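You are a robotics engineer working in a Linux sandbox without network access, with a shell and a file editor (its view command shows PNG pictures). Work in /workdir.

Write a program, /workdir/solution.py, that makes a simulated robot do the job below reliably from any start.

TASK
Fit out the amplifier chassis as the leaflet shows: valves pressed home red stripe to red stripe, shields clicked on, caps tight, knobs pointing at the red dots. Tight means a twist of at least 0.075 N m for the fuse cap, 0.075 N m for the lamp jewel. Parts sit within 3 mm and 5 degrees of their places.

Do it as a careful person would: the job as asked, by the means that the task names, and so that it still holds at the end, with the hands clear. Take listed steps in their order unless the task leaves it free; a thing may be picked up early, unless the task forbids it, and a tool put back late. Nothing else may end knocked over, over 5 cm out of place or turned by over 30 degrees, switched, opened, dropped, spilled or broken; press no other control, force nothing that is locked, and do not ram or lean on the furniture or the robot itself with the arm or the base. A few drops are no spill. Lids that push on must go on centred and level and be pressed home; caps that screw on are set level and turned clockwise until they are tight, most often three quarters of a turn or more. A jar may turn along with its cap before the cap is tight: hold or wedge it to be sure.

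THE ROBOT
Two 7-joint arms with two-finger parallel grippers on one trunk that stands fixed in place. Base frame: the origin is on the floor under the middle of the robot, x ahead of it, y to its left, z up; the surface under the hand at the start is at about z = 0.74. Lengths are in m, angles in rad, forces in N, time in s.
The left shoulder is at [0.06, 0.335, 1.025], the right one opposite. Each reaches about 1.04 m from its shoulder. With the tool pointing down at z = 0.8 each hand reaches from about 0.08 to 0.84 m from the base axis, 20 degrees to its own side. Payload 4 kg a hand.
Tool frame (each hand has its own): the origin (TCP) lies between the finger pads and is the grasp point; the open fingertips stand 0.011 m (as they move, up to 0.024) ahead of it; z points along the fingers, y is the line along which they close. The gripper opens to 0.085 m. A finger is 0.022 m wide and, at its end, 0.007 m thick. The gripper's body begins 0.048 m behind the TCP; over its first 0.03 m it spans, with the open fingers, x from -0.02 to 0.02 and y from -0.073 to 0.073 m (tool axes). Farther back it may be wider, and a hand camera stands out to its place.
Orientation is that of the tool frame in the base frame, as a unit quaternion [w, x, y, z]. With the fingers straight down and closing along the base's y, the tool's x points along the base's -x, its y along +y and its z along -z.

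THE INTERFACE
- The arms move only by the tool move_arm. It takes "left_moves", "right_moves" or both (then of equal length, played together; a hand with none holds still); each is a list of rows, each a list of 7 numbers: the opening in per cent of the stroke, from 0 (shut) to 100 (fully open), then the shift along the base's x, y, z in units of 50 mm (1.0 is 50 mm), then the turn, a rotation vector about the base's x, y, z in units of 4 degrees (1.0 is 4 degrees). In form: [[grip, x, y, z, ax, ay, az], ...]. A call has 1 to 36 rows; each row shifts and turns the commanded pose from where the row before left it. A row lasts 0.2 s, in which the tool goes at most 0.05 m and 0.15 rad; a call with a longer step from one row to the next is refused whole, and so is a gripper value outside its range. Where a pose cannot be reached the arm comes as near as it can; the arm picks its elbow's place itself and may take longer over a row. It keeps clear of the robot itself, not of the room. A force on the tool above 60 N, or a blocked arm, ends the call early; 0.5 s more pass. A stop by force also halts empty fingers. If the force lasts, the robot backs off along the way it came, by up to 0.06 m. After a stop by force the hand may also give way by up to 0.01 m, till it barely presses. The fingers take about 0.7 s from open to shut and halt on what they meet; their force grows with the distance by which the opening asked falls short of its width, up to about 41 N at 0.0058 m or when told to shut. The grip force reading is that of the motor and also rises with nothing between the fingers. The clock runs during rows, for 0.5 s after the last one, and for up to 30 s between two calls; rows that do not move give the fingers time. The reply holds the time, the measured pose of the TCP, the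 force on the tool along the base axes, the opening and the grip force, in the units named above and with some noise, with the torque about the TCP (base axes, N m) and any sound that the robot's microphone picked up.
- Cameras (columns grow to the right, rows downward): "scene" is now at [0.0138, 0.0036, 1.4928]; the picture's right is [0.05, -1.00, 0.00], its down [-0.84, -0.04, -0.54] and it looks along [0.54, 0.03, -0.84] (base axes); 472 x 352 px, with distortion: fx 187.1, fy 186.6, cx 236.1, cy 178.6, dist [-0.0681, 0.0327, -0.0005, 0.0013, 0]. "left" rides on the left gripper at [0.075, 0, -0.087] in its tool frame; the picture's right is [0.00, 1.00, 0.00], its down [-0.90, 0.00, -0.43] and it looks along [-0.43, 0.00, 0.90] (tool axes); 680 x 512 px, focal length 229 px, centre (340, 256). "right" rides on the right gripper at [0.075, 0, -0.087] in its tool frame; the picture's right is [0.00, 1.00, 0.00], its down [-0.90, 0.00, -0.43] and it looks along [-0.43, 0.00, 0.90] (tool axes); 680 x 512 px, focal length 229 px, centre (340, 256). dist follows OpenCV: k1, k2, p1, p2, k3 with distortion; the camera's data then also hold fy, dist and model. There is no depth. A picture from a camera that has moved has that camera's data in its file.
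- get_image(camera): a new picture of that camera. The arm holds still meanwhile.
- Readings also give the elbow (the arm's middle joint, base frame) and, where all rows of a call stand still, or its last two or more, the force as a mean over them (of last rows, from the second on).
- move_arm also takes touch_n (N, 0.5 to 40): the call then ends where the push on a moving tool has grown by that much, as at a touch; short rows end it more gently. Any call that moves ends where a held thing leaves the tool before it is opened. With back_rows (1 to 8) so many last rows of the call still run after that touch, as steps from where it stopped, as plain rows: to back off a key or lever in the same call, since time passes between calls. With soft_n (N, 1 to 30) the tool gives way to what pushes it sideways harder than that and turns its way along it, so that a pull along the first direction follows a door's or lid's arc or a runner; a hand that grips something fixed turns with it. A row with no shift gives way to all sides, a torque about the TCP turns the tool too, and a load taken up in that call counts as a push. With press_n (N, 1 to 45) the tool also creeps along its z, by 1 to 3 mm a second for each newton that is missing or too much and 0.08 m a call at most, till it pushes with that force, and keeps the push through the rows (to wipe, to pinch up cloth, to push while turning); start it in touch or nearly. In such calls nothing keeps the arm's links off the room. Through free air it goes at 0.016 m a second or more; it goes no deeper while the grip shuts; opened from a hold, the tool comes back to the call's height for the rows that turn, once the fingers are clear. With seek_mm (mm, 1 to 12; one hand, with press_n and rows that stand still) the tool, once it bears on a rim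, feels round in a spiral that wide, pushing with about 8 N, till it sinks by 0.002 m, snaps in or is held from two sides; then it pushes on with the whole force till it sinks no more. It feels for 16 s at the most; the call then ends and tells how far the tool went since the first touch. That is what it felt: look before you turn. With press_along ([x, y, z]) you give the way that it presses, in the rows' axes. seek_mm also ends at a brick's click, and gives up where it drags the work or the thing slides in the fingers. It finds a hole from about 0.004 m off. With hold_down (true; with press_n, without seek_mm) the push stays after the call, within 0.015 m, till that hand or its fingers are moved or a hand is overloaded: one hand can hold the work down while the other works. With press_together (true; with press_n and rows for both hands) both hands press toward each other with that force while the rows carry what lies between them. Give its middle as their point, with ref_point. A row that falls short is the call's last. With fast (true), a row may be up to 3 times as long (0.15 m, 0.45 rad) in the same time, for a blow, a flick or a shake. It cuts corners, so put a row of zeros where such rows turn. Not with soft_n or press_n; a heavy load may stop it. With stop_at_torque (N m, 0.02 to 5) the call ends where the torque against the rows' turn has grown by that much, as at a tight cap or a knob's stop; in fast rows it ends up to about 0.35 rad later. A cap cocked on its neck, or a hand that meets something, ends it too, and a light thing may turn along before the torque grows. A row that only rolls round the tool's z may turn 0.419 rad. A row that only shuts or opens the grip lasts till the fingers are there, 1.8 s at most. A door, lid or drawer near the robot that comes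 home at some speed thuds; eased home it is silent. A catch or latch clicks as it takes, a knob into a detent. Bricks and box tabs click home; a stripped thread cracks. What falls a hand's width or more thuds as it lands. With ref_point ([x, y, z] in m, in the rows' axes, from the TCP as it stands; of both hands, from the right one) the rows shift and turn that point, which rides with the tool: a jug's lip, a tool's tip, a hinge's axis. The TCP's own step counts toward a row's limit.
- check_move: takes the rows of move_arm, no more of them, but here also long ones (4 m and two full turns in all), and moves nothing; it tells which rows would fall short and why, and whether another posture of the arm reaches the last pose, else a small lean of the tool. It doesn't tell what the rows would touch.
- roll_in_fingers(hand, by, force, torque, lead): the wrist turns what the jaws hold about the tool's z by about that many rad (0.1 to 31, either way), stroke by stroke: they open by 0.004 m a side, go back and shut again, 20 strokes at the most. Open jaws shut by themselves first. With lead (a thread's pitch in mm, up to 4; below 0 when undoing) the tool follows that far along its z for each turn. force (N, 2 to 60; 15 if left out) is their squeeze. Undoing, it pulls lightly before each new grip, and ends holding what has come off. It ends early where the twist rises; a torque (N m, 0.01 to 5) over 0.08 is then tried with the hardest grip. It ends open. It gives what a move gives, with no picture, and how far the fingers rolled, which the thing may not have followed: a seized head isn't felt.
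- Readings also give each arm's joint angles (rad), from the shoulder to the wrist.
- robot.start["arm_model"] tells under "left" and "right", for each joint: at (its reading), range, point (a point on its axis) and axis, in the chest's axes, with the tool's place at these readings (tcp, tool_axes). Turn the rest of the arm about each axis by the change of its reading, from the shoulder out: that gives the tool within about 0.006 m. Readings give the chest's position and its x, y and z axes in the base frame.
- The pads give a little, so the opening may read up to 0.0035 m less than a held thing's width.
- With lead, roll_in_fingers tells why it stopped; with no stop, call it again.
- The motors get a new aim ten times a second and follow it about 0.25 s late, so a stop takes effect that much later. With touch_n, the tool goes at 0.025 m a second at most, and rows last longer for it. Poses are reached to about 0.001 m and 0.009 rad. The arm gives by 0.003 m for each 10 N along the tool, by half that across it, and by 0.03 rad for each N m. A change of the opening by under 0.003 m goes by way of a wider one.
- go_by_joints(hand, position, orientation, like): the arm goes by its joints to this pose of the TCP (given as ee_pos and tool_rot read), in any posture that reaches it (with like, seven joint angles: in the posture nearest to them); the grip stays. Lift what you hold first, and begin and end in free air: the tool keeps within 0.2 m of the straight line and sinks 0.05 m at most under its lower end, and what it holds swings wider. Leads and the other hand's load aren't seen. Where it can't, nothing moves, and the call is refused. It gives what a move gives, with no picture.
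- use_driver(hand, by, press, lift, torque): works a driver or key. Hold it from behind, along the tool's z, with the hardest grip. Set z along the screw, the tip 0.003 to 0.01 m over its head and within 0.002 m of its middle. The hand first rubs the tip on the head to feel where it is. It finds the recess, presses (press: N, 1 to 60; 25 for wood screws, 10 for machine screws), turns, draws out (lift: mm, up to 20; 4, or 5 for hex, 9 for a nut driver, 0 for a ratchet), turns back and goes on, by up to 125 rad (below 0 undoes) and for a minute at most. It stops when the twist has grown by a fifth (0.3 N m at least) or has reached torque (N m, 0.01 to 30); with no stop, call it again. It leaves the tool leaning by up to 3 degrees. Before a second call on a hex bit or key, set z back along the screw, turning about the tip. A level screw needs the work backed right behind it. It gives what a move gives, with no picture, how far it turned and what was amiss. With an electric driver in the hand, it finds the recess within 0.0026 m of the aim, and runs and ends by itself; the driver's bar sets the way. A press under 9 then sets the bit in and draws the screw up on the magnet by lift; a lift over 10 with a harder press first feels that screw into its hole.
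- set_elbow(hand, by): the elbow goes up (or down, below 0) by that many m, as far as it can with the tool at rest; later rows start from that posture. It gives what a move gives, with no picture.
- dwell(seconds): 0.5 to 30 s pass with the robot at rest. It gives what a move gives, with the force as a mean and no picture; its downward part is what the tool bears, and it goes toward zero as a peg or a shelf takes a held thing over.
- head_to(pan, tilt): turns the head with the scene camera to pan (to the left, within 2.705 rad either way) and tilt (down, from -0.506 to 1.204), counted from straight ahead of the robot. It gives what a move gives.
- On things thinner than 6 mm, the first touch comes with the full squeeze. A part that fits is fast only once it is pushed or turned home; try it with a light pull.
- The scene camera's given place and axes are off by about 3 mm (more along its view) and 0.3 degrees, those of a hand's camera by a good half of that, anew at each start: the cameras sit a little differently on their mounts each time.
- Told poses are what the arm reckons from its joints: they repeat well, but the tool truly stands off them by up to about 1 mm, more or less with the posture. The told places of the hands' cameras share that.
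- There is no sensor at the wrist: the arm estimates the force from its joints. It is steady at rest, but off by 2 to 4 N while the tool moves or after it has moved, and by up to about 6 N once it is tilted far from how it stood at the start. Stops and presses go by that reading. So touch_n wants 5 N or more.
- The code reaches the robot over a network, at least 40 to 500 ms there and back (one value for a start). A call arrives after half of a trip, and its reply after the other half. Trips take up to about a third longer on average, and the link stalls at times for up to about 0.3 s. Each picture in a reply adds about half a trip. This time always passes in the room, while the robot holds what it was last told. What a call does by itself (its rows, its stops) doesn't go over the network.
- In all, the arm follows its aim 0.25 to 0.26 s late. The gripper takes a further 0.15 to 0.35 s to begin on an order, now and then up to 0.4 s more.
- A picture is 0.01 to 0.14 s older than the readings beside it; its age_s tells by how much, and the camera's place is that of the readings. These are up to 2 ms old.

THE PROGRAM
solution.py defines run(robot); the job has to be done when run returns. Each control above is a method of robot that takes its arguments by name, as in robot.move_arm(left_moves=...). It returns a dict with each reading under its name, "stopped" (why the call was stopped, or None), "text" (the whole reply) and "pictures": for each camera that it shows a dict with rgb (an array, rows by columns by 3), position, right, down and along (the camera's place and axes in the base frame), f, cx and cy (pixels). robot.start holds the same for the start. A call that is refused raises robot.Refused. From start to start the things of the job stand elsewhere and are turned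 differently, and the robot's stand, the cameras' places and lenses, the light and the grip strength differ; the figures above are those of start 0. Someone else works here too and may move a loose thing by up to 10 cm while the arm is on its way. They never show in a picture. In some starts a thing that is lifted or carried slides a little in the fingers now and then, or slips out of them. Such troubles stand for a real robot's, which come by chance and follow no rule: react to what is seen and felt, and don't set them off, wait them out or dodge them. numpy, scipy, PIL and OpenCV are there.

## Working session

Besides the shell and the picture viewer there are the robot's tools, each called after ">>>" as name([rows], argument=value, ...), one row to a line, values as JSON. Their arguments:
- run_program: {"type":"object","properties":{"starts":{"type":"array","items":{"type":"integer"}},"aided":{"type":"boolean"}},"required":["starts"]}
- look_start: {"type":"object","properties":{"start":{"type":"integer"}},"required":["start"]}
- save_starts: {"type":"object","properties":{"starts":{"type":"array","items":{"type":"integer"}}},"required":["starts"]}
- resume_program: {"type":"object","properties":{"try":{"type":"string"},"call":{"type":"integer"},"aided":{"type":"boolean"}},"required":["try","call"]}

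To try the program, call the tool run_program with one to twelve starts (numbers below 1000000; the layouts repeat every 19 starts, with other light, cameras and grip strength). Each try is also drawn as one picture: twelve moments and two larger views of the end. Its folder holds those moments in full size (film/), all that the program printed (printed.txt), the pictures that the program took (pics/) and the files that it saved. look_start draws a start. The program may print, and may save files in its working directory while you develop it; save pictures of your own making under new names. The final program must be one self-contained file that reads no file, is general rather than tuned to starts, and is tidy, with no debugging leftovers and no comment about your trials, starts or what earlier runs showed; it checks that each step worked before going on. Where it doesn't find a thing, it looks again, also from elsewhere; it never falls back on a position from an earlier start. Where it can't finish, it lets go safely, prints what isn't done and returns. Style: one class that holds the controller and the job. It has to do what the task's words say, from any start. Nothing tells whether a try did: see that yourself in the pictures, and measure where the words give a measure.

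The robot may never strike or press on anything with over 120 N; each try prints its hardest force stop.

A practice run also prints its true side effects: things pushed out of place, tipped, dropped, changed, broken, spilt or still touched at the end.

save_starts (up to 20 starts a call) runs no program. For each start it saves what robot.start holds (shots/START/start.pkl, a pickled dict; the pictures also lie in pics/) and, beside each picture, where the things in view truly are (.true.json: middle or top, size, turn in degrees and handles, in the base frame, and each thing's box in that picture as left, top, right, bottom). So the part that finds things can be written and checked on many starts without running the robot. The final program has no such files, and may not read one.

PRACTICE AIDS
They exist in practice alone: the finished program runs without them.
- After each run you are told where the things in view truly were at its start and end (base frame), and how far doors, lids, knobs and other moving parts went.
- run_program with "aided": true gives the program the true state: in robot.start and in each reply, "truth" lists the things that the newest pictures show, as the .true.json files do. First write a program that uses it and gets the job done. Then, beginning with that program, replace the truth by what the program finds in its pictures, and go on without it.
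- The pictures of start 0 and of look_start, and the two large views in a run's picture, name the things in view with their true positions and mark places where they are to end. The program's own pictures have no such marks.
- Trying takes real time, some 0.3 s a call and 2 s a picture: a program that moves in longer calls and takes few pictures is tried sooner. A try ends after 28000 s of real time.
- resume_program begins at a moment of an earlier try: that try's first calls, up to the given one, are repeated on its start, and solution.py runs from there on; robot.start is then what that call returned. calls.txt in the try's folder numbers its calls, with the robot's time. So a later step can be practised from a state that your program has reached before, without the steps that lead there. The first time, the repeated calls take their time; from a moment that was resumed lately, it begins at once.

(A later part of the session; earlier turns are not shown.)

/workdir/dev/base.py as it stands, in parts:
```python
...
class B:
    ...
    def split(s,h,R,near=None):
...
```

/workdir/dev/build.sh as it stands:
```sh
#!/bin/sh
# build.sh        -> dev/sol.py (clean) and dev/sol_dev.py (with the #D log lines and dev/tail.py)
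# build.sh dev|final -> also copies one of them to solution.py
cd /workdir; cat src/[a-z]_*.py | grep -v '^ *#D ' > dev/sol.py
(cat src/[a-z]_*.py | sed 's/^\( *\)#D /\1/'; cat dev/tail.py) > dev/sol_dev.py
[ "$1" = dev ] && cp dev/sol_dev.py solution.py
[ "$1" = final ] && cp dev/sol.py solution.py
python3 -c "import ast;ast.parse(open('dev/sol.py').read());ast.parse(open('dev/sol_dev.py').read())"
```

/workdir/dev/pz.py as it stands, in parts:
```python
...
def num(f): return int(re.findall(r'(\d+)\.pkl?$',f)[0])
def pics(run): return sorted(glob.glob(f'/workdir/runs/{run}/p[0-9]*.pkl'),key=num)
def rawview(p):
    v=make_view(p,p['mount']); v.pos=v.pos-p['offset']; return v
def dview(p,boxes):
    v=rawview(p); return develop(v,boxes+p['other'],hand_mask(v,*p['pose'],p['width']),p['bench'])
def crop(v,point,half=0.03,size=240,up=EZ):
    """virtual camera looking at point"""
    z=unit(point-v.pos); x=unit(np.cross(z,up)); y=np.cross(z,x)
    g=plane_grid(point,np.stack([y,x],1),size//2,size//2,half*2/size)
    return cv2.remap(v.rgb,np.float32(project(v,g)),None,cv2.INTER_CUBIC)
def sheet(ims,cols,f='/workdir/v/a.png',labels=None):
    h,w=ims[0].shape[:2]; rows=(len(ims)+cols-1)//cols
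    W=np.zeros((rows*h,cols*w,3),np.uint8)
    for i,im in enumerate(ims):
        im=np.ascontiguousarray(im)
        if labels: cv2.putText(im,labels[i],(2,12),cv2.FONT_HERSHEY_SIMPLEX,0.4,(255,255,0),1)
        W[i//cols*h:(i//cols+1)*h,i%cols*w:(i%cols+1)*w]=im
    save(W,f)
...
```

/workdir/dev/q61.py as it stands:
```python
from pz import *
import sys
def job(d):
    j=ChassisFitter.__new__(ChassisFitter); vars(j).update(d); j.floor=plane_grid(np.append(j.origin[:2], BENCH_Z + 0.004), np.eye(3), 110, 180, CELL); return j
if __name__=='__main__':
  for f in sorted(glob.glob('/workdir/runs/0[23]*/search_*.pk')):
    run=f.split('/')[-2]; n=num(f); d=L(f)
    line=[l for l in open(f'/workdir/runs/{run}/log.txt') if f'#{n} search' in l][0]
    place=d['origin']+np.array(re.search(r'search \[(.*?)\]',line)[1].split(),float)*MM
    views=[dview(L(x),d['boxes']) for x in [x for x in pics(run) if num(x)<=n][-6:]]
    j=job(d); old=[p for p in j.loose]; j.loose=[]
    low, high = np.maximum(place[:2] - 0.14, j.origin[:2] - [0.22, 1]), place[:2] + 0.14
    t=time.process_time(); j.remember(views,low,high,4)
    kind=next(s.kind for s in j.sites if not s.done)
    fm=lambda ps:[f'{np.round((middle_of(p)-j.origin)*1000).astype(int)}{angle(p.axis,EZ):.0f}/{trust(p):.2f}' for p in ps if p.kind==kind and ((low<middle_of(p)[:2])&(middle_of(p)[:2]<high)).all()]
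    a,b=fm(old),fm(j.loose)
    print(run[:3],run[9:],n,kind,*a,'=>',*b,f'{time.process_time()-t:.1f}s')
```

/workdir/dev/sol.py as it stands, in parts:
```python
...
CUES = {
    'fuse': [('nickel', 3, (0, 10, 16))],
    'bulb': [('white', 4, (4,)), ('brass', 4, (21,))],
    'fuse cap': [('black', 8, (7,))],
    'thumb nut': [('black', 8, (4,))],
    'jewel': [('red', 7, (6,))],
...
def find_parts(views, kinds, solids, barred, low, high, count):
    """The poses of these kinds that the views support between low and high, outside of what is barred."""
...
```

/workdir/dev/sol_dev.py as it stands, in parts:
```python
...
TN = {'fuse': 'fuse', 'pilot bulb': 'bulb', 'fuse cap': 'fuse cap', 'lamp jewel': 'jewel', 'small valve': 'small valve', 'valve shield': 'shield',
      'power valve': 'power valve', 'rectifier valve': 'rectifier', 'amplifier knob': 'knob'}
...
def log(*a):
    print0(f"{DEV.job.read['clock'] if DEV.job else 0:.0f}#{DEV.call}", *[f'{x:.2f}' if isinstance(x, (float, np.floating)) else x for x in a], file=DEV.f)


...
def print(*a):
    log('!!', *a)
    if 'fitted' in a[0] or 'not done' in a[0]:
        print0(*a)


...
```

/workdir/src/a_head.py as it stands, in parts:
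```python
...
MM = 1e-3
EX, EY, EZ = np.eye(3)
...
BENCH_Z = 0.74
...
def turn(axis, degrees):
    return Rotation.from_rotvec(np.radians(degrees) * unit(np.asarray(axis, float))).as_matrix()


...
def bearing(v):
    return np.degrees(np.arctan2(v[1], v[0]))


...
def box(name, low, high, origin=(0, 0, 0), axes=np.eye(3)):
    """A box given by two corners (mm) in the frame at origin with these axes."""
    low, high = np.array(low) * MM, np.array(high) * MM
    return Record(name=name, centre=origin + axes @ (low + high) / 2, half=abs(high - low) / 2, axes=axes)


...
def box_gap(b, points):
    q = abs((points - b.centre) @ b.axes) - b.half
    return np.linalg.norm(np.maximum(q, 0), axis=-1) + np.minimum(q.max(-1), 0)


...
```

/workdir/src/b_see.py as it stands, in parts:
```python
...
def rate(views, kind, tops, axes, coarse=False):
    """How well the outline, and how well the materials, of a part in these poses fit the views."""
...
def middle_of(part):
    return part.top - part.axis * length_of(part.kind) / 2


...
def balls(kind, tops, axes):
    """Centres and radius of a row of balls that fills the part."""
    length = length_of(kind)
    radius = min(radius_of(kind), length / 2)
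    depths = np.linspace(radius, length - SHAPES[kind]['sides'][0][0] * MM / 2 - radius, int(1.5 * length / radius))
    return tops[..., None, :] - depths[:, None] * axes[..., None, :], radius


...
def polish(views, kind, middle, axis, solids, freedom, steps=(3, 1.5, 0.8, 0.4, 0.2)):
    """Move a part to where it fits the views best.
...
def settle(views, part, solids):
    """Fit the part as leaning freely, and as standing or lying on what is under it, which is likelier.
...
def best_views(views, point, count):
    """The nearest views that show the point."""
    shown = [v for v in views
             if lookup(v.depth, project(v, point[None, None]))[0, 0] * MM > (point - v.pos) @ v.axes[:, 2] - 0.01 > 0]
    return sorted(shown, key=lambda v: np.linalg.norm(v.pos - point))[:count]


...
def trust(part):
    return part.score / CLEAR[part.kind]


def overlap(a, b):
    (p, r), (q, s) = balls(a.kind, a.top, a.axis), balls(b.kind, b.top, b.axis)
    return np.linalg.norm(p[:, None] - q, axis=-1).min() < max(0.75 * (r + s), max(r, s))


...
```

```bash
cd /workdir/dev; cat q69.py | cut -c1-220; cat faults2.py; sed -n 1,200p faults.py
```

```text
"""planning chains for dropped parts (no travel)"""
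from t7 import *
def chain(a):
    k,kind,seed,mode=a
    f=load(k); f.read=f.robot.r; rng=np.random.default_rng(seed)
    for kd,*_ in STEPS:
        if kd==kind: break
        for s in f.open_sites(kd): s.part=Record(kind=kd,top=s.top,axis=EZ,mark=s.mark); s.done=True
        f.loose=[p for p in f.loose if p.kind!=kd]
    same=sorted([p for p in f.loose if p.kind==kind],key=lambda p:-trust(p)); f.loose=[p for p in f.loose if p is not same[0]]
    for _ in range(200):
        xy=f.origin[:2]+[rng.uniform(-.2,.05),rng.uniform(-.33,.33)]
        ax=turn(EZ,rng.uniform(0,360))@EX if mode=='lying' else -EZ
        mid=np.array([*xy,BENCH_Z+(radius_of(kind) if mode=='lying' else length_of(kind)/2)])
        part=Record(kind=kind,top=mid+ax*length_of(kind)/2,axis=ax,mark=None,score=CLEAR[kind])
        c,r=balls(kind,part.top,ax)
        if min(gap_to(t,c).min() for t in f.scenery())>r+.001: break
    if kind in MARK and mode=='lying' and kind!='knob': part.mark=turn(ax,rng.uniform(0,360))@EZ
    f.loose.append(part); s=f'{k} {kind} {mode} {np.round((mid-f.origin)[:2]*1000).astype(int)} {bearing(ax):.0f}:'; n=0
    for n in range(6):
        plan=f.plan_grip(SIDE,[part],tried=f.detours); push=f.plan_push(part) if f.wants_push(part,plan) else None
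        if push:
            h,a,b=push; part.top=part.top+(b-a)[:3]/1.2; s+=' PUSH'; continue
        if not plan: plan=f.plan_grip(SIDE,[part],holds=pinches)
        if not plan: return False,s+' NOGRIP'
        s+=f' {plan.hand[0]}{plan.grip.slant}{"p"*int(is_pinch(plan.grip))}-{plan.way}{plan.cost:.0f}'
        if plan.way in('insert','pass'): return True,s
        f.loose=[p for p in f.loose if p is not part]
        held=Record(**vars(plan.grip)|in_fingers(part,plan.pos,plan.axes),width=.02,failed=[],gauged=False)
        q=min(f.plan_sequels(plan.hand,held,None if held.mark is None else held.mark[None],f.scenery(),f.free_spots(None),tried=f.detours),key=lambda p:p.cost[0])
        if q.way not in('lay','stand'): return True,s+'>'+q.way
        p=placed(held,q.pos[0],q.axes[0]); part=Record(kind=kind,top=p.top,axis=p.axis,mark=p.mark,score=CLEAR[kind]); f.loose.append(part)
        f.detours=f.detours+['lay'] if q.way=='lay' else []
        s+=f'({bearing(p.axis):.0f})' if q.way=='lay' else f'(t{angle(p.axis,EZ):.0f} l{angle(q.axes[0][:,2],-EZ):.0f})'
        if q.way=='stand': part.top=np.array([*part.top[:2],BENCH_Z+length_of(kind)]); part.axis=EZ; part.mark=None if part.mark is None else unit(part.mark*[1,1,0])
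        if part.mark is None and kind in MARK and (q.way=='stand' or kind!='knob'): part.mark=across(part.axis)[0]
    return False,s+' LOOP'
if __name__=='__main__':
    from multiprocessing import Pool
    jobs=[(k,kind,100*k+i,mode) for kind in eval(sys.argv[1]) for mode in eval(sys.argv[2]) for k in eval(sys.argv[3]) for i in range(int(sys.argv[4]))]
    R=Pool(2).map(chain,jobs,1)
    for ok,s in R:
        if not ok or len(sys.argv)>5: print(s)
    print(sum(ok for ok,_ in R),'of',len(R))


# ---------------------------------------------------------------- dev only: squat parts are tipped over
FAULT = Record(rng=None, left=0)
_take, _fit_all = ChassisFitter.take, ChassisFitter.fit_all


def take(self, plan, views):
    _take(self, plan, views)
    if FAULT.rng is None:
        FAULT.rng = np.random.default_rng(int(abs(self.origin.sum()) * 1e8) % 10**6)
    hand, held = plan.hand, self.held[plan.hand]
    if FAULT.left <= 0 or not is_squat(held.kind) or held.slant >= 45 and FAULT.rng.uniform() < 0.4:
        return
    for tilt in (165, 150, 135) if held.slant >= 45 else (68, 60):
        options = []
        for spot in self.free_spots(None):
            for az in range(0, 360, 30):
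                axis = turn(EZ, az) @ turn(EY, tilt) @ EZ
                pos, axes = tool_poses(held, spot + 0.018 * EZ + axis * length_of(held.kind) / 2, axis)
                cost = self.pose_costs(hand, open_width(held), pos, axes, self.scenery(), 0, 9, 8)
                if np.isfinite(cost.min()):
                    options.append((cost.min() + FAULT.rng.uniform(0, 2), stance(pos[cost.argmin()], axes[cost.argmin()])))
        if options:
            goal = min(options, key=lambda o: o[0])[1]
            FAULT.left -= 1
            self.travel(hand, goal + 0.02 * UP)
            self.slide(hand, goal)
            self.let_go(hand, held)
            self.missing.append(goal[:3])
            self.detours = []
            seen = self.robot.get_image(camera=hand).get('truth') or []
            log('FAULT tip', held.kind, tilt, 'at', rel(goal[:3]), [(rel(np.array(t['centre'])).tolist(), t['tilt']) for t in seen
                if TN.get(t['name']) == held.kind and np.linalg.norm(goal[:3] - t['centre']) < 0.1])
            raise Mishap('tipped')


def fit_all(self, kind):
    self.surveys, FAULT.left = 1, 2 if kind != 'knob' else 3
    if not is_squat(kind) or not _fit_all(self, kind):
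        if is_squat(kind):
            log('FAULT GAVE UP', kind)
        for s in self.open_sites(kind):
            s.done = True
    return True


def _survey(self, hand, old=ChassisFitter.survey):
    if self.surveys >= 2:
        self.surveys = 5
        return
    old(self, hand)


ChassisFitter.take, ChassisFitter.fit_all, ChassisFitter.survey = take, fit_all, _survey


# ---------------------------------------------------------------- dev only: injected faults
FAULT = Record(drop=None, rng=None, P_DROP=0.3, P_SKEW=0.25, dropped=0)
_take, _fit_all, _getattr = ChassisFitter.take, ChassisFitter.fit_all, Proxy.__getattr__


def take(self, plan, views):
    _take(self, plan, views)
    if FAULT.rng is None:
        FAULT.rng = np.random.default_rng(int(abs(self.origin.sum()) * 1e8) % 10**6)
    u, held = FAULT.rng.uniform(), self.held[plan.hand]
    FAULT.drop = None
    if u < FAULT.P_DROP and FAULT.dropped < 2:
        FAULT.drop = int(FAULT.rng.uniform(0, 30))
    elif u > 1 - FAULT.P_SKEW and is_long(held.kind) and not FAULT.dropped:
        piv, slid = FAULT.rng.uniform(-15, 15), FAULT.rng.uniform(0, 0.014)
        c = held.top - held.axis * (held.top @ held.axis)
        R = turn(EY, piv)
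        held.axis = R @ held.axis
        held.top = c + R @ (held.top - c) + slid * held.axis
        held.mark = None if held.mark is None else R @ held.mark
        log('FAULT skew', held.kind, piv, slid * 1000)


def fit_all(self, kind):
    self.surveys, FAULT.dropped = 1, 0
    if not _fit_all(self, kind):
        log('FAULT GAVE UP', kind)
        for s in self.open_sites(kind):
            s.done = True
    return True


def _survey(self, hand, old=ChassisFitter.survey):
    if self.surveys >= 2:
        self.surveys = 5
        return
    old(self, hand)


def getattr_(s, name):
    call = _getattr(s, name)
    if name != 'move_arm':
        return call

    def move(**k):
        key = 'left_moves' if 'left_moves' in k else 'right_moves'
        hand, rows = key[:-6], k[key]
        held = DEV.job.held[hand]
        if FAULT.drop is None or not held or DEV.job.held[OTHER[hand]]:
            return call(**k)
        if 'touch_n' in k:
            FAULT.drop = 0
        if FAULT.drop >= len(rows):
            FAULT.drop -= len(rows)
            return call(**k)
        n, FAULT.drop = FAULT.drop, None
        FAULT.dropped += 1
        wide = 100 * (held.width + 0.007) / FULL_WIDTH
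        reply = call(**{key: rows[:n] + [[wide] + [0] * 6] * 6})
        seen = _getattr(s, 'get_image')(camera='scene').get('truth') or []
        log('FAULT drop', held.kind, 'at', rel(np.array(reply[hand + '_ee_pos'])),
            [(rel(np.array(t['centre'])).tolist(), t['tilt']) for t in seen if TN.get(t['name']) == held.kind
             and not any(getattr(q, 'kind', '') == held.kind and np.linalg.norm(middle_of(q) - t['centre']) < 0.01 for q in DEV.job.scenery())])
        return dict(reply, stopped='the held thing left the tool')
    return move


ChassisFitter.take, ChassisFitter.fit_all, ChassisFitter.survey, Proxy.__getattr__ = take, fit_all, _survey, getattr_
```

```bash
cd /workdir; sh dev/build.sh dev; cat dev/faults.py >> solution.py
```

```text
(no output)
```

>>> run_program(starts=[23,25,26,32,33,36], aided=true)

```text
start 23: the program ran to its end; ended at 2665 s after 1451 calls; force stops 0; side effects: none; picture: runs/037_start23/film.png
truly, at the start (base frame, m): fuse middle [0.351, 0.277, 0.76], turned -92.0 degrees; pilot bulb middle [0.353, 0.34, 0.753], turned -61.0 degrees; fuse cap middle [0.455, -0.222, 0.749], turned 98.0 degrees; lamp jewel middle [0.339, -0.328, 0.751], turned 18.0 degrees; small valve middle [0.466, 0.222, 0.782], turned -127.0 degrees; small valve middle [0.448, 0.338, 0.769], turned -35.0 degrees; small valve middle [0.408, 0.224, 0.782], turned -72.0 degrees; valve shield middle [0.562, -0.217, 0.773], turned -88.0 degrees; valve shield middle [0.543, -0.303, 0.773], turned 48.0 degrees; valve shield middle [0.513, -0.195, 0.773], turned -114.0 degrees; power valve middle [0.526, 0.272, 0.787], turned -52.0 degrees; power valve middle [0.524, 0.22, 0.787], turned -147.0 degrees; rectifier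 valve middle [0.468, 0.274, 0.794], turned -67.0 degrees; amplifier knob middle [0.513, -0.25, 0.748], turned 91.0 degrees; amplifier knob middle [0.48, -0.288, 0.748], turned 1.0 degrees; amplifier knob middle [0.293, -0.179, 0.748], turned -179.0 degrees
truly, at the end (base frame, m): fuse cap middle [0.407, -0.122, 0.823], turned 47.0 degrees; lamp jewel middle [0.407, -0.072, 0.818], turned 48.0 degrees; valve shield middle [0.465, 0.08, 0.83], turned 22.0 degrees; valve shield middle [0.465, 0.035, 0.83], turned 88.0 degrees; valve shield middle [0.465, 0.125, 0.83], turned 104.0 degrees; power valve middle [0.465, -0.018, 0.838], turned -90.0 degrees; power valve middle [0.465, -0.068, 0.838], turned -91.0 degrees; rectifier valve middle [0.464, -0.122, 0.845], turned -90.0 degrees; amplifier knob middle [0.407, -0.02, 0.807], turned -90.0 degrees; amplifier knob middle [0.407, 0.026, 0.807], turned -90.0 degrees; amplifier knob middle [0.407, 0.072, 0.807], turned -91.0 degrees; amplifier knob middle [0.407, 0.118, 0.807], turned -90.0 degrees; machine head middle [0.373, -0.628, 0.746], turned -82.0 degrees; tuning button middle [0.327, -0.568, 0.744], turned -75.0 degrees; machine head middle [0.373, -0.699, 0.746], turned -100.0 degrees; tuning button middle [0.326, -0.506, 0.744], turned -90.0 degrees
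all parts are fitted

start 25: the program ran to its end; ended at 2204 s after 1257 calls; force stops 0; side effects: none; picture: runs/037_start25/film.png
truly, at the start (base frame, m): fuse middle [0.351, 0.249, 0.76], turned -89.0 degrees; pilot bulb middle [0.452, 0.349, 0.753], turned -38.0 degrees; fuse cap middle [0.331, -0.181, 0.749], turned 33.0 degrees; lamp jewel middle [0.282, -0.347, 0.751], turned 86.0 degrees; small valve middle [0.468, 0.199, 0.782], turned -124.0 degrees; small valve middle [0.435, 0.313, 0.769], turned 149.0 degrees; small valve middle [0.41, 0.198, 0.782], turned -69.0 degrees; valve shield middle [0.564, -0.212, 0.773], turned -101.0 degrees; valve shield middle [0.551, -0.287, 0.773], turned -85.0 degrees; valve shield middle [0.517, -0.199, 0.773], turned -94.0 degrees; power valve middle [0.607, 0.282, 0.781], turned -152.0 degrees; power valve middle [0.526, 0.199, 0.787], turned -144.0 degrees; rectifier valve middle [0.468, 0.251, 0.794], turned -64.0 degrees; amplifier knob middle [0.469, -0.221, 0.748], turned -118.0 degrees; amplifier knob middle [0.449, -0.303, 0.748], turned -122.0 degrees; amplifier knob middle [0.329, -0.101, 0.748], turned -8.0 degrees
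truly, at the end (base frame, m): fuse cap middle [0.407, -0.122, 0.823], turned 35.0 degrees; lamp jewel middle [0.407, -0.072, 0.818], turned 77.0 degrees; small valve middle [0.465, 0.035, 0.83], turned -91.0 degrees; valve shield middle [0.465, 0.08, 0.83], turned -161.0 degrees; valve shield middle [0.465, 0.035, 0.83], turned -55.0 degrees; valve shield middle [0.465, 0.125, 0.83], turned 172.0 degrees; power valve middle [0.464, -0.068, 0.838], turned -90.0 degrees; rectifier valve middle [0.465, -0.122, 0.845], turned -91.0 degrees; amplifier knob middle [0.407, 0.026, 0.807], turned -89.0 degrees; amplifier knob middle [0.407, -0.02, 0.807], turned -90.0 degrees; amplifier knob middle [0.407, 0.072, 0.807], turned -90.0 degrees; amplifier knob middle [0.407, 0.118, 0.807], turned -89.0 degrees; machine head middle [0.373, -0.628, 0.746], turned -82.0 degrees; tuning button middle [0.327, -0.567, 0.744], turned -75.0 degrees; machine head middle [0.373, -0.699, 0.746], turned -100.0 degrees; tuning button middle [0.326, -0.506, 0.744], turned -90.0 degrees
all parts are fitted

start 26: the program ran to its end; ended at 2757 s after 1379 calls; force stops 0; side effects: none; picture: runs/037_start26/film.png
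truly, at the start (base frame, m): fuse middle [0.34, 0.26, 0.76], turned -92.0 degrees; pilot bulb middle [0.539, 0.338, 0.745], turned 97.0 degrees; fuse cap middle [0.287, -0.153, 0.749], turned 112.0 degrees; lamp jewel middle [0.65, -0.3, 0.751], turned -8.0 degrees; small valve middle [0.455, 0.204, 0.782], turned -127.0 degrees; small valve middle [0.399, 0.258, 0.782], turned -32.0 degrees; small valve middle [0.397, 0.206, 0.782], turned -72.0 degrees; valve shield middle [0.554, -0.205, 0.773], turned -96.0 degrees; valve shield middle [0.525, -0.288, 0.773], turned 108.0 degrees; valve shield middle [0.508, -0.19, 0.773], turned -92.0 degrees; power valve middle [0.665, 0.295, 0.781], turned -53.0 degrees; power valve middle [0.513, 0.202, 0.787], turned -147.0 degrees; rectifier valve middle [0.48, 0.325, 0.757], turned 113.0 degrees; amplifier knob middle [0.325, -0.083, 0.748], turned -67.0 degrees; amplifier knob middle [0.476, -0.254, 0.748], turned -18.0 degrees; amplifier knob middle [0.383, -0.206, 0.748], turned -75.0 degrees
truly, at the end (base frame, m): fuse cap middle [0.407, -0.122, 0.823], turned 0.0 degrees; lamp jewel middle [0.407, -0.072, 0.818], turned 31.0 degrees; valve shield middle [0.465, 0.035, 0.83], turned 55.0 degrees; valve shield middle [0.465, 0.08, 0.83], turned 38.0 degrees; valve shield middle [0.465, 0.125, 0.83], turned -2.0 degrees; power valve middle [0.465, -0.068, 0.838], turned -90.0 degrees; power valve middle [0.466, -0.018, 0.838], turned -88.0 degrees; rectifier valve middle [0.465, -0.122, 0.845], turned -91.0 degrees; amplifier knob middle [0.407, 0.118, 0.807], turned -89.0 degrees; amplifier knob middle [0.407, -0.02, 0.807], turned -90.0 degrees; amplifier knob middle [0.407, 0.026, 0.807], turned -89.0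 degrees; amplifier knob middle [0.407, 0.072, 0.807], turned -91.0 degrees; machine head middle [0.373, -0.628, 0.746], turned -82.0 degrees; tuning button middle [0.327, -0.568, 0.744], turned -75.0 degrees; machine head middle [0.373, -0.699, 0.746], turned -100.0 degrees; tuning button middle [0.326, -0.506, 0.744], turned -90.0 degrees
all parts are fitted

start 32: the program ran to its end; ended at 2552 s after 1367 calls; force stops 0; side effects: none; picture: runs/037_start32/film.png
truly, at the start (base frame, m): fuse middle [0.379, 0.263, 0.76], turned -89.0 degrees; pilot bulb middle [0.509, 0.311, 0.745], turned 100.0 degrees; fuse cap middle [0.395, -0.149, 0.749], turned -39.0 degrees; lamp jewel middle [0.373, -0.079, 0.751], turned 160.0 degrees; small valve middle [0.497, 0.213, 0.782], turned -124.0 degrees; small valve middle [0.504, 0.339, 0.75], turned -125.0 degrees; small valve middle [0.439, 0.212, 0.782], turned -69.0 degrees; valve shield middle [0.639, -0.246, 0.773], turned -86.0 degrees; valve shield middle [0.572, -0.259, 0.773], turned -43.0 degrees; valve shield middle [0.553, -0.195, 0.773], turned 88.0 degrees; power valve middle [0.685, 0.27, 0.781], turned 99.0 degrees; power valve middle [0.555, 0.215, 0.787], turned -144.0 degrees; rectifier valve middle [0.496, 0.265, 0.794], turned -64.0 degrees; amplifier knob middle [0.399, -0.204, 0.748], turned -99.0 degrees; amplifier knob middle [0.411, -0.253, 0.748], turned -139.0 degrees; amplifier knob middle [0.485, -0.22, 0.748], turned -46.0 degrees
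truly, at the end (base frame, m): fuse cap middle [0.457, -0.122, 0.823], turned 73.0 degrees; lamp jewel middle [0.457, -0.072, 0.818], turned 77.0 degrees; valve shield middle [0.515, 0.035, 0.83], turned 14.0 degrees; valve shield middle [0.515, 0.125, 0.831], turned -177.0 degrees; valve shield middle [0.515, 0.08, 0.83], turned 90.0 degrees; power valve middle [0.515, -0.018, 0.838], turned -89.0 degrees; power valve middle [0.515, -0.068, 0.838], turned -90.0 degrees; rectifier valve middle [0.515, -0.122, 0.845], turned -89.0 degrees; amplifier knob middle [0.457, 0.026, 0.807], turned -89.0 degrees; amplifier knob middle [0.457, 0.118, 0.807], turned -90.0 degrees; amplifier knob middle [0.457, -0.02, 0.807], turned -90.0 degrees; amplifier knob middle [0.457, 0.072, 0.807], turned -91.0 degrees; tuning button middle [0.377, -0.568, 0.744], turned -75.0 degrees; machine head middle [0.423, -0.628, 0.746], turned -82.0 degrees; machine head middle [0.423, -0.699, 0.746], turned -100.0 degrees; tuning button middle [0.376, -0.506, 0.744], turned -90.0 degrees
all parts are fitted

start 33: the program ran to its end; ended at 1882 s after 1194 calls; force stops 0; side effects: none; picture: runs/037_start33/film.png
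truly, at the start (base frame, m): fuse middle [0.425, 0.366, 0.76], turned -90.0 degrees; pilot bulb middle [0.38, 0.144, 0.753], turned -18.0 degrees; fuse cap middle [0.375, -0.184, 0.749], turned 169.0 degrees; lamp jewel middle [0.575, -0.165, 0.751], turned 116.0 degrees; small valve middle [0.542, 0.314, 0.782], turned -125.0 degrees; small valve middle [0.487, 0.407, 0.769], turned -13.0 degrees; small valve middle [0.484, 0.314, 0.782], turned -70.0 degrees; valve shield middle [0.706, -0.166, 0.773], turned 174.0 degrees; valve shield middle [0.63, -0.182, 0.773], turned 113.0 degrees; valve shield middle [0.614, -0.09, 0.773], turned -105.0 degrees; power valve middle [0.717, 0.366, 0.781], turned -44.0 degrees; power valve middle [0.644, 0.356, 0.781], turned 100.0 degrees; rectifier valve middle [0.541, 0.429, 0.773], turned -144.0 degrees; amplifier knob middle [0.487, -0.083, 0.748], turned -163.0 degrees; amplifier knob middle [0.517, -0.157, 0.748], turned 156.0 degrees; amplifier knob middle [0.394, -0.048, 0.748], turned -169.0 degrees
truly, at the end (base frame, m): fuse cap middle [0.457, -0.022, 0.823], turned 64.0 degrees; lamp jewel middle [0.457, 0.028, 0.818], turned 104.0 degrees; small valve middle [0.515, 0.18, 0.83], turned -90.0 degrees; small valve middle [0.515, 0.135, 0.83], turned -89.0 degrees; valve shield middle [0.515, 0.18, 0.83], turned 104.0 degrees; valve shield middle [0.515, 0.135, 0.83], turned 113.0 degrees; valve shield middle [0.515, 0.225, 0.83], turned -72.0 degrees; power valve middle [0.516, 0.082, 0.838], turned -90.0 degrees; power valve middle [0.515, 0.032, 0.838], turned -91.0 degrees; rectifier valve middle [0.515, -0.022, 0.845], turned -92.0 degrees; amplifier knob middle [0.457, 0.126, 0.807], turned -91.0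 degrees; amplifier knob middle [0.457, 0.218, 0.807], turned -89.0 degrees; amplifier knob middle [0.457, 0.08, 0.807], turned -91.0 degrees; amplifier knob middle [0.457, 0.172, 0.807], turned -90.0 degrees; black power lead middle [0.365, 0.583, 0.743]; machine head middle [0.423, -0.599, 0.746], turned -100.0 degrees
all parts are fitted

start 36: the program ran to its end; ended at 2714 s after 1566 calls; force stops 0; side effects: none; picture: runs/037_start36/film.png
truly, at the start (base frame, m): fuse middle [0.525, 0.266, 0.76], turned -90.0 degrees; pilot bulb middle [0.518, 0.178, 0.753], turned 67.0 degrees; fuse cap middle [0.519, -0.182, 0.749], turned 70.0 degrees; lamp jewel middle [0.715, -0.314, 0.751], turned 96.0 degrees; small valve middle [0.642, 0.214, 0.782], turned -125.0 degrees; small valve middle [0.613, 0.328, 0.769], turned -47.0 degrees; small valve middle [0.55, 0.172, 0.776], turned -170.0 degrees; valve shield middle [0.709, -0.253, 0.773], turned -89.0 degrees; valve shield middle [0.771, -0.306, 0.773], turned 159.0 degrees; valve shield middle [0.698, -0.207, 0.773], turned -103.0 degrees; power valve middle [0.794, 0.253, 0.781], turned -67.0 degrees; power valve middle [0.7, 0.214, 0.787], turned -145.0 degrees; rectifier valve middle [0.642, 0.266, 0.794], turned -65.0 degrees; amplifier knob middle [0.629, -0.212, 0.748], turned -58.0 degrees; amplifier knob middle [0.565, -0.247, 0.748], turned 5.0 degrees; amplifier knob middle [0.614, -0.271, 0.748], turned -80.0 degrees
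truly, at the end (base frame, m): fuse cap middle [0.557, -0.122, 0.823], turned 89.0 degrees; lamp jewel middle [0.557, -0.072, 0.818], turned -143.0 degrees; small valve middle [0.616, 0.13, 0.832], turned -90.0 degrees; valve shield middle [0.615, 0.035, 0.83], turned 118.0 degrees; valve shield middle [0.589, 0.096, 0.81], turned -4.0 degrees; valve shield middle [0.615, 0.08, 0.831], turned -167.0 degrees; power valve middle [0.616, -0.068, 0.838], turned -89.0 degrees; power valve middle [0.647, 0.063, 0.811], turned 180.0 degrees; rectifier valve middle [0.616, -0.122, 0.845], turned -90.0 degrees; amplifier knob middle [0.557, 0.072, 0.807], turned -90.0 degrees; amplifier knob middle [0.557, -0.02, 0.807], turned -90.0 degrees; amplifier knob middle [0.557, 0.118, 0.807], turned -90.0 degrees; amplifier knob middle [0.557, 0.026, 0.807], turned -89.0 degrees; tuning button middle [0.477, -0.567, 0.744], turned -75.0 degrees; tuning button middle [0.476, -0.506, 0.744], turned -90.0 degrees; machine head middle [0.523, -0.628, 0.746], turned -82.0 degrees
all parts are fitted
```

```bash
cd /workdir; for s in 23 25 26 32 33 36; do echo "== $s: drops $(grep -c 'FAULT drop' runs/037_start$s/log.txt) skews $(grep -c 'FAULT skew' runs/037_start$s/log.txt) $(grep 'GAVE UP' runs/037_start$s/log.txt | tr '\n' ' ')"; done; grep -E '!!|noway|short |REFUSED|missed|Trace|unclear' runs/037_*/log.txt | grep -vE 'fitted|  check|slipped out|is not there' | cut -c10-150 | head -60
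```

```text
== 23: drops 5 skews 3 
== 25: drops 5 skews 2 1832#1024 FAULT GAVE UP power valve 
== 26: drops 10 skews 0 
== 32: drops 5 skews 4 
== 33: drops 4 skews 2 
== 36: drops 8 skews 2 1482#873 FAULT GAVE UP shield 2040#1201 FAULT GAVE UP power valve 
start23/log.txt:847#502 unclear right fuse@[-76 125   3] tilt 90 tr 0.51
start23/log.txt:847#502 !! fuse: the fuse is not plain to see
start23/log.txt:1234#652 !! small valve: the small valve did not go in
start23/log.txt:1290#681 !! small valve: the small valve did not go in
start23/log.txt:2184#1174 !! rectifier: the rectifier did not go in
start25/log.txt:1494#823 !! power valve: the power valve did not go in
start32/log.txt:480#277 unclear left bulb@[-31 248 -23] tilt 0 tr 0.80 |err [-0.3  0.1 -0.5] ttilt 4
start32/log.txt:480#277 !! bulb: the bulb is not plain to see
start32/log.txt:1034#502 !! small valve: the small valve did not go in
start32/log.txt:1469#738 !! shield: the shield did not go in
start32/log.txt:1640#828 !! shield: the shield did not go in
start33/log.txt:1407#882 !! power valve: the power valve did not go in
start33/log.txt:1702#1069 !! knob: the knob seems to have been moved
start36/log.txt:1249#719 !! shield: the shield did not go in
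start36/log.txt:1678#982 !! power valve: the power valve seems to have been moved
start36/log.txt:1833#1086 !! power valve: no grip on the power valve
start36/log.txt:1852#1098 !! power valve: no grip on the power valve
start36/log.txt:1914#1128 !! power valve: the power valve did not go in
start36/log.txt:1923#1133   noway left [-121   98   73] [-24.9   0.1  39.8] -> [-255  -96   76] [ 25.    0.  174.8] no route [236.  139.5]
start36/log.txt:1930#1135   noway left [-254  631  174] [ 0.   0.  80.1] -> [-285  -13  115] [ 25.    0.  129.8] no route [647.8  55.2]
start36/log.txt:2040#1201 !! power valve: no grip on the power valve
start36/log.txt:2596#1500 unclear left knob@[-148    0  -46] tilt 90 tr 0.61 mark None |err [-0.6 -0.9  0.1] ttilt 86
start36/log.txt:2596#1500 !! knob: the knob is not plain to see
```

```bash
cd /workdir; awk -F'#' '$1>1380 && $1<1840' runs/037_start25/log.txt | grep -vE '  check|> move' | cut -c1-190 | head -50; echo ======; awk -F'#' '$1>1200 && $1<2045' runs/037_start36/log.txt | grep -E 'FAULT|search|seen|!!|grasp|check [a-z ]*@|push|down' | grep -v '  check' | cut -c1-170 | head -70
```

```text
1390#773   glimpse 0.83 shield@[  0 125  34] tilt 0 tr 0.90 |err [-0.3  0.2  0.4] ttilt 0
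1396#777   shut 27.60 23.00 off [0.  0.4 0.1] F [3.6, 1.8, -1.9]
1401#778 on left insert 0.62 [  0.   0. 140.]
1407#781   hover shield@[ -1 125 117] tilt 0 |err [-0.1 -0.8  0.1] ttilt 1 marks 6 [0.1 0.2 0. ]
1415#784   touch [ 0.9 -0.5  0.3] True [1.8, 1.5, -1.0]
1424#794 check shield@[  0 125  33] tilt 0 tr 0.95 |err [-0.7  0.2  0. ] ttilt 0 sg inf off [-0.2  0.   0. ] other 0.03 [0.1 0.3 0.8] 0.38 True
1442#806 seen left power valve@[143 281 -15] tilt 0 tr 0.97 mark 118.0 |err [ 0.1 -0.6  0. ] ttilt 0 merr 0.0 sg 0.41 was 0.97
1442#806 grasp left slant 0 insert 0.54 [  0.   0. -40.]
1450#810   glimpse 0.76 power valve@[143 281 -15] tilt 0 tr 0.99 mark 118.1 |err [ 0.1 -0.6  0. ] ttilt 0 merr 0.1
1456#814   shut 28.30 22.80 off [ 0.1  0.1 -0.3] F [0.8, -0.8, -0.2]
1459#815 FAULT skew power valve -0.42 10.19
1459#815 on left insert 0.54 [-0.   0.1 20. ]
1471#819   load power valve@[  0 -68  76] tilt 0 mark -179.8 |err [ 0.8  0.6 10.1] ttilt 1 merr 0.2 turned 5.22 sg 1.54
1471#819   hover power valve@[  0 -68  76] tilt 0 mark -174.6 |err [ 0.8  0.6 10.1] ttilt 1 merr 5.4 marks 6 [0.2 0.1 0. ]
1475#821   touch [ 0.8  0.  17.5] False [2.0, 0.1, -5.0]
1492#822   seek [ 1.9  0.9 12.9] False [-1.6, 1.9, 8.3]
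1494#823 !! power valve: the power valve did not go in
1516#835   in air [-19.9   0.  270. ] power valve@[-131   -2   44] tilt 16 tr 0.94 mark 65.7 |err [-0.5 -0.2  1. ] ttilt 18 moved [ 0.  -5.7 -7.3] by 4.42
1522#837 on left insert 3.04 [ 1.4 -3.9 20. ]
1533#841   load power valve@[  1 -68  76] tilt 0 mark 180.0 |err [0.1 0.2 1.2] ttilt 2 merr -2.0 turned 2.42 sg 1.35
1533#841   hover power valve@[  1 -68  76] tilt 0 mark 180.0 |err [0.1 0.2 1.2] ttilt 2 merr -2.0 marks 6 [ 0.3 -0.1  0. ]
1538#844   touch [-0.7  0.3  9.4] False [1.9, 0.9, -1.2]
1555#845   seek [-1.9  0.2  2.4] False [5.6, 0.8, 5.6]
1561#848   touch [ 0.1 -0.5 13.8] False [1.7, 0.7, 0.4]
1570#849   seek [-0.7  2.1  0.1] True [1.4, -1.5, -1.0]
1583#859 check power valve@[ -1 -67  41] tilt 0 tr 0.78 mark -172.1 |err [-0.4  0.8  0. ] ttilt 1 merr -1.1 sg 0.80 off [-0.8  0.6  0. ] other 0.03 [ 0.1 -0.1  2.1] 0.81 True
1604#870 check power valve@[  1 -67  41] tilt 0 tr 0.74 mark -171.3 |err [1.2 1.  0. ] ttilt 1 merr -0.3 sg 0.50 off [0.8 0.8 0. ] other 0.11 [-1.3  0.3  2.4] 3.79 True
1604#870 grasp right slant 0 insert 0.26 [0. 0. 0.]
1610#874   glimpse 0.68 power valve@[  0 -67  43] tilt 4 tr 0.86 mark -170.9 |err [0.6 0.8 1.4] ttilt 1 merr 0.1
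1616#877   shut 28.10 22.10 off [ 0.4  0.  -0.1] F [0.3, 0.1, -0.4]
1629#888 check power valve@[  1 -67  41] tilt 0 tr 0.71 mark -179.8 |err [2.  0.8 0. ] ttilt 2 merr 0.2 sg 0.42 off [0.6 0.6 0. ] other 0.16 [-0.4  0.2  1.9] 6.43 True
1648#902 seen left power valve@[ 61 198  -9] tilt 0 tr 0.94 mark 126.0 |err [-0.3 -0.4  0. ] ttilt 0 merr -0.0 sg 0.54 was 0.90
1648#902 grasp left slant 0 insert 0.66 [ 0.  0. 10.]
1654#906   glimpse 0.81 power valve@[ 61 199  -9] tilt 0 tr 0.97 mark 125.6 |err [-0.1 -0.2  0. ] ttilt 0 merr -0.4
1659#909   shut 27.60 22.50 off [-0.3  0.1  0.3] F [1.1, 0.6, 0.5]
1662#910 on left insert 0.55 [ 0.2 -0.1 60. ]
1662#913 FAULT drop power valve at [ 28  78 177] [([124, 98, -41], 93)]
1670#915   SLIP at [ 28  78 140]
1670#915 !! power valve: the power valve slipped out
1695#934 search [ 28  78 140]
1769#979 survey left 14 [np.int64(210), np.int64(-212)] [-26 224 -46]
1769#979    rectifier[  2 251  -2]0/1.05 knob[-93 163 -46]90/0.65 fuse[-86 388 -46]86/0.58 fuse[-44 355 -53]90/0.57 bulb[-46 390 -52]90/0.56 fuse[-88 387 -53]90/0.56
1780#981   unwind left [-0.185, 0.435, 0.867, 1.702, -0.356, 1.175, 2.892]
1784#982   unwound left [-0.955, 0.36, -0.223, 1.682, 0.086, 1.11, 2.449]
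1832#1024 survey right 14 [np.int64(210), np.int64(-212)] [-26 224 -46]
1832#1024    thumb nut[  39 -350  -51]0/1.09 thumb nut[ -17 -350  -51]0/1.08 thumb nut[  95 -350  -51]0/1.06 thumb nut[ -73 -350  -51]0/1.04 knob[ -16 -303  -48]0/1.03 knob[   4 -221  -48]0/
1832#1024 FAULT GAVE UP power valve
======
1213#703 seen left shield@[-143    1  -21] tilt 0 tr 0.85 |err [-0.9 -0.5  2.1] ttilt 0 sg inf was 1.00
1213#703 grasp left slant 0 insert 0.51 [-0.3  0.3 60. ]
1230#711 FAULT skew shield -14.89 7.49
1249#719 !! shield: the shield did not go in
1284#736   down shield@[-144    1  -23] tilt 0 tr 1.00 above 0.23
1302#751 seen left shield@[-143   -1  -22] tilt 1 tr 0.84 |err [-0.9 -1.3  2. ] ttilt 0 sg inf was 1.00
1302#751 grasp left slant 0 insert 0.51 [-0.8  0.3 10. ]
1330#766 FAULT drop shield at [  0 127 146] [([-25, 97, 14], 90)]
1336#768 !! shield: the shield slipped out
1365#787 search [  0 126 113]
1482#873 FAULT GAVE UP shield
1512#887 seen left power valve@[ 85 213  -9] tilt 0 tr 0.87 mark 125.5 |err [-0.6 -1.6  0. ] ttilt 0 merr 0.5 sg 0.45 was 0.91
1512#887 grasp left slant 0 insert 0.65 [   0.    0. -110.]
1532#899 FAULT drop power valve at [ 28  59 176] [([31, 64, 15], 92)]
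1541#901 !! power valve: the power valve slipped out
1567#920 search [ 28  59 141]
1588#932 seen left power valve@[179 252 -15] tilt 0 tr 0.88 mark -158.2 |err [-1.2 -2.   0. ] ttilt 0 merr -1.2 sg 0.46 was 0.92
1588#932 grasp left slant 20 insert 2.11 [-12.9 -15.3 -40. ]
1608#944 FAULT drop power valve at [ 21 -17 121] [([35, -30, 34], 36), ([31, 64, 15], 92)]
1618#946 !! power valve: the power valve slipped out
1655#966 search [ 24 -22 115]
1670#978 seen right power valve@[ 34 -31  32] tilt 20 tr 0.64 mark 75.7 |err [-0.4 -1.2 -2.5] ttilt 36 sg 1.76 was 0.64
1670#978 grasp right slant 0 insert 2.50 [ 17.6   9.5 168.4]
1678#982 !! power valve: the power valve seems to have been moved
1833#1086 seen left power valve@[30 63 16] tilt 90 tr 0.80 mark None |err [-0.5 -1.   1.1] ttilt 92 sg inf was 0.71
1833#1086 !! power valve: no grip on the power valve
1852#1098 seen left power valve@[30 64 16] tilt 90 tr 0.80 mark -173.7 |err [-0.4  0.2  1.1] ttilt 92 sg 3.16 was 0.80
1852#1098 !! power valve: no grip on the power valve
1878#1112 seen right power valve@[ 34 -30  34] tilt 25 tr 0.69 mark 64.6 |err [-0.5 -0.2 -0.4] ttilt 36 sg 0.97 was 0.69
1878#1112 grasp right slant 0 insert 1.75 [ 22.6  10.1 164.1]
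1914#1128 !! power valve: the power valve did not go in
1973#1159 check power valve@[  1 -68  41] tilt 0 tr 0.96 mark 176.9 |err [-0.4 -1.2  0. ] ttilt 1 merr -0.1 sg 0.57 off [ 1.6 -0.2  0. ] other 0.06 [ 1.6 -0.2  1.1] 0.00 
1988#1168 check power valve@[  2 -68  41] tilt 0 tr 0.94 mark 176.9 |err [-0.  -1.2  0. ] ttilt 1 merr -0.1 sg 0.52 off [ 2.  -0.2  0. ] other 0.04 [ 1.4 -0.1  1.2] 1.02 
1988#1168 grasp right slant 0 insert 0.26 [  0.   0. -20.]
2014#1187 check power valve@[  1 -67  41] tilt 0 tr 0.88 mark -180.0 |err [-0.4 -0.2  0. ] ttilt 1 merr -1.0 sg 0.48 off [1.6 0.8 0. ] other 0.06 [0.9 0.8 1.8] 1.47 True
2040#1201 seen left power valve@[31 64 16] tilt 90 tr 0.71 mark None |err [-0.2  0.4  1.1] ttilt 92 sg inf was 0.80
2040#1201 !! power valve: no grip on the power valve
2040#1201 FAULT GAVE UP power valve
```

```bash
cd /workdir/dev; export OMP_NUM_THREADS=1 OPENBLAS_NUM_THREADS=1; cat > q79.py <<'E'
from q66 import *
run='037_start36'; d=L(f'/workdir/runs/{run}/search_787.pk'); B,o=d['boxes'],d['origin']
P=[L(f) for f in pics(run) if 768<num(f)<=787]; V=[dview(p,B) for p in P]
T=[t for p in P for t in p['truth'] or [] if t['name']=='valve shield' and t['tilt']>60][0]; c=np.array(T['centre']); print(len(V),(c-o)*1000,T['yaw'],T['tilt'])
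N=best_views(V,c,7)
fits=[polish(N,'shield',c,turn(EZ,a)@EX,B,'swivel') for a in range(0,360,20)]; b=max(fits,key=trust); s=settle(N,b,B)
print(trust(b),bearing(b.axis),(middle_of(b)-c)*1000,trust(s),rate(N,'shield',s.top[None],s.axis[None]))
print([(q.kind,overlap(s,q)) for q in [x.part for x in d['sites'] if x.part]]); print([(p.kind,np.round((middle_of(p)-o)*1000),round(trust(p),2)) for p in d['loose'] if np.linalg.norm(p.top-c)<.15])
print([(b.name,np.round(box_gap(b,balls('shield',s.top,s.axis)[0]).min()*1000-14,1)) for b in B if box_gap(b,c)<.06])
ims=[crop(rawview(p),c,.07,300,EX) for p in P][:6]; sheet(ims,3)
E
python3 q79.py; grep -n "def overlap" -A10 ../src/b_see.py; grep -n "def strongest" -A10 ../src/b_see.py
```

```text
6 [-25.2   97.04  13.5 ] -4.0 90
0.6270816723505656 -94.87245957706999 [0.01 0.07 0.  ] 0.6970795504252116 (array([0.56], dtype=float32), array([0.8], dtype=float32))
[('bulb', np.False_), ('fuse', np.False_), ('jewel', np.False_), ('fuse cap', np.False_), ('small valve', np.False_), ('small valve', np.False_), ('small valve', np.False_), ('shield', np.False_), ('shield', np.False_)]
[]
[('chassis', np.float64(-0.0)), ('fitting', np.float64(-0.6)), ('fitting', np.float64(1.5)), ('fitting', np.float64(21.5)), ('fitting', np.float64(16.7)), ('fitting', np.float64(13.8))]
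504:def overlap(a, b):
505-    (p, r), (q, s) = balls(a.kind, a.top, a.axis), balls(b.kind, b.top, b.axis)
506-    return np.linalg.norm(p[:, None] - q, axis=-1).min() < max(0.75 * (r + s), max(r, s))
507-
508-
509-def read_mark(view, part, line, radial, offsets):
510-    """How strongly a line's points show, and how well they can be seen, if it lay in these directions (columns)."""
511-    s, r, slope = np.array(line, float).T[:, :, None, None]
512-    points = part.top + (s * MM - length_of(part.kind)) * part.axis + r * MM * radial + offsets
513-    normals = np.cos(np.radians(slope)) * radial + np.sin(np.radians(slope)) * part.axis
514-    pixels, depth = project(view, points), (points - view.pos) @ view.axes[:, 2]
491:def strongest(parts):
492-    """The parts that no more trusted one overlaps."""
493-    kept = []
494-    for part in sorted(parts, key=lambda p: -trust(p)):
495-        if not any(overlap(part, other) for other in kept):
496-            kept.append(part)
497-    return kept
498-
499-
500-def trust(part):
501-    return part.score / CLEAR[part.kind]
```

View /workdir/v/a.png

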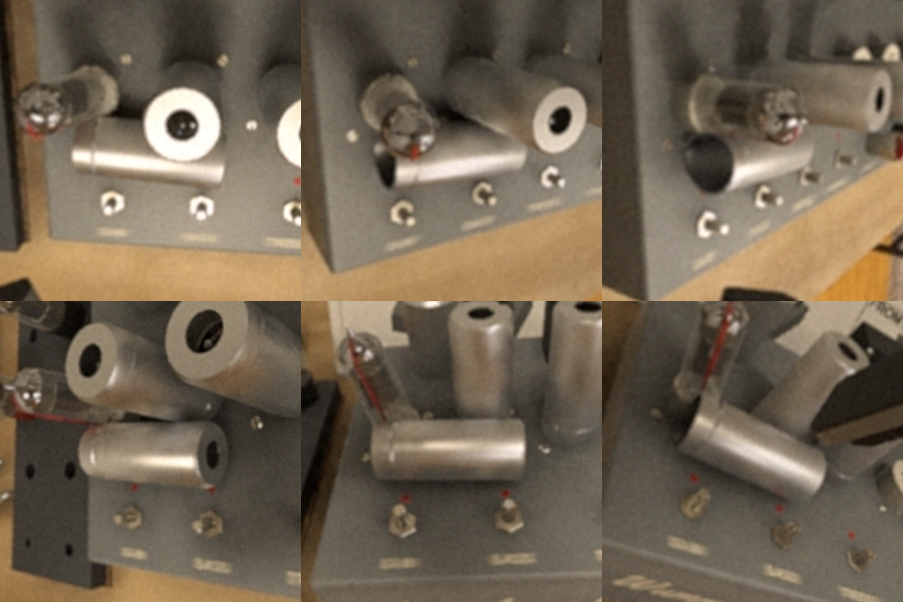

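```bash
cd /workdir; grep -l FAULT runs/*/log.txt | sed 's/_start.*//' | sort -u | tr '\n' ' '; echo; for f in $(grep -L FAULT runs/01[5-9]*/log.txt runs/0[23]*/log.txt); do grep -A2 'SLIP' $f | grep -E 'SLIP|slipped' | cut -c1-90 | paste - - | sed "s|^|${f:5:13} |"; done; ls -d runs/01[5-9]* runs/0[23]* | wc -l; grep -L FAULT runs/01[5-9]*/log.txt runs/0[23]*/log.txt | wc -l; grep -h slipped runs/023*/printed.txt
```

```text
runs/031 runs/032 runs/034 runs/035 runs/037 
016_start7/lo 934#616   SLIP at [-54 -75  19]	934#616 !! bulb: the bulb slipped out
019_start34/l 1246#677   SLIP at [-119 -136   42]	1246#677 !! knob: the knob slipped out
030_start227/ 1087#618   SLIP at [ -4 -21  72]	1087#618 !! power valve: the power valve slipped out
031_start1/lo 690#322   SLIP at [-129 -105   71]	690#322 !! left hand: the small valve slipped out
031_start15/l 226#151   SLIP at [-146    0   55]	226#151 !! right hand: the bulb slipped out
031_start4/lo 652#355   SLIP at [-148 -223   49]	652#355 !! left hand: the small valve slipped out
031_start6/lo 269#201   SLIP at [-145    1  -22]	269#201 !! right hand: the fuse slipped out
031_start9/lo 217#155   SLIP at [-145    0  -25]	217#155 !! right hand: the bulb slipped out
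133
103
knob: the knob slipped out
```

```bash
cd /workdir/dev; export OMP_NUM_THREADS=1 OPENBLAS_NUM_THREADS=1; cat > q80.py <<'E'
"""dropped parts: does the first search find them"""
from q66 import *
import os,re
def cases():
    C=[]
    for run in [os.path.basename(r) for r in sorted(glob.glob('/workdir/runs/03[127]_*'))]:
        last=None
        for l in open(f'/workdir/runs/{run}/log.txt'):
            m=re.match(r'\d+#(\d+) FAULT drop (.*) at ',l)
            if m: last=(int(m[1]),m[2])
            m=re.match(r'\d+#(\d+) search \[(.*?)\]',l)
            if m and last and os.path.exists(f'/workdir/runs/{run}/search_{m[1]}.pk'): C.append((run,last[0],int(m[1]),last[1],np.array(m[2].split(),float))); last=None
    return C
def one(a):
    run,c0,c1,kind,place=a; d=L(f'/workdir/runs/{run}/search_{c1}.pk'); B,o=d['boxes'],d['origin']; place=o+place*MM
    P=[L(f) for f in pics(run) if c0+2<num(f)<=c1][-6:]; P=[p for p in P if 'mount' in p]
    T=[t for p in P for t in p['truth'] or [] if TN.get(t['name'])==kind and abs(t['centre']-o)[0]<.1 and abs(t['centre']-o)[1]<.155 and t['tilt']>20]
    if not T: return None
    c=np.array(T[0]['centre']); V=[dview(p,B) for p in P]
    barred=[box('rear',(x,r,-100),(400,l,400),o,np.eye(3)) for x,l,r in((60,150,-150),(135,*d['leaflet']))]+[s.part for s in d['sites'] if s.part and s.done]
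    low,high=np.maximum(place[:2]-.14,o[:2]-[.22,1]),place[:2]+.14; out=[]
    for extra in EXTRA:
        old=CUES[kind]; CUES[kind]=old+extra.get(kind,[])
        F=find_parts(V,[kind],B,barred,[*low,BENCH_Z+.003],[*high,BENCH_Z+.15],4); CUES[kind]=old
        out.append(round(float(max([trust(p) for p in F if np.linalg.norm(middle_of(p)-c)<.008]+[0])),2))
    return run[4:],c1,kind,np.round((c-o)*1000).astype(int).tolist(),T[0]['tilt'],out
EXTRA=[{},{'shield':[('nickel',8,(2,18,34,50))]},{'shield':[('white',6,(18,34,50))]}]
if __name__=='__main__':
    from multiprocessing import Pool
    for r in Pool(2).imap(one,cases()):
        if r: print(*r)
E
time python3 q80.py
```

```text
start0 344 fuse [-50, -105, 12] 131 [0.75, 0.75, 0.75]
start15 700 shield [-32, 96, 34] 33 [0.0, 0.96, 0.0]
start15 973 power valve [-35, 51, 15] 91 [0.85, 0.85, 0.85]
start4 949 power valve [-38, 28, 15] 91 [0.71, 0.71, 0.71]
start9 206 fuse [-28, -141, 3] 90 [0.76, 0.76, 0.76]
start9 254 fuse [-95, 11, -53] 90 [0.75, 0.75, 0.75]
start23 257 fuse [-56, -140, 3] 90 [0.0, 0.0, 0.0]
start33 289 fuse cap [-30, -108, 9] 87 [1.01, 1.01, 1.01]
start36 787 shield [-25, 97, 14] 90 [0.0, 0.0, 0.0]
start36 920 power valve [31, 64, 15] 92 [0.0, 0.0, 0.0]
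start36 966 power valve [35, -30, 34] 36 [0.72, 0.72, 0.72]
start36 1287 knob [-47, 11, 8] 180 [1.03, 1.03, 1.03]
start36 1336 knob [-69, 13, 8] 180 [0.85, 0.85, 0.85]
real	0m20.776s
user	0m35.706s
sys	0m0.907s
```

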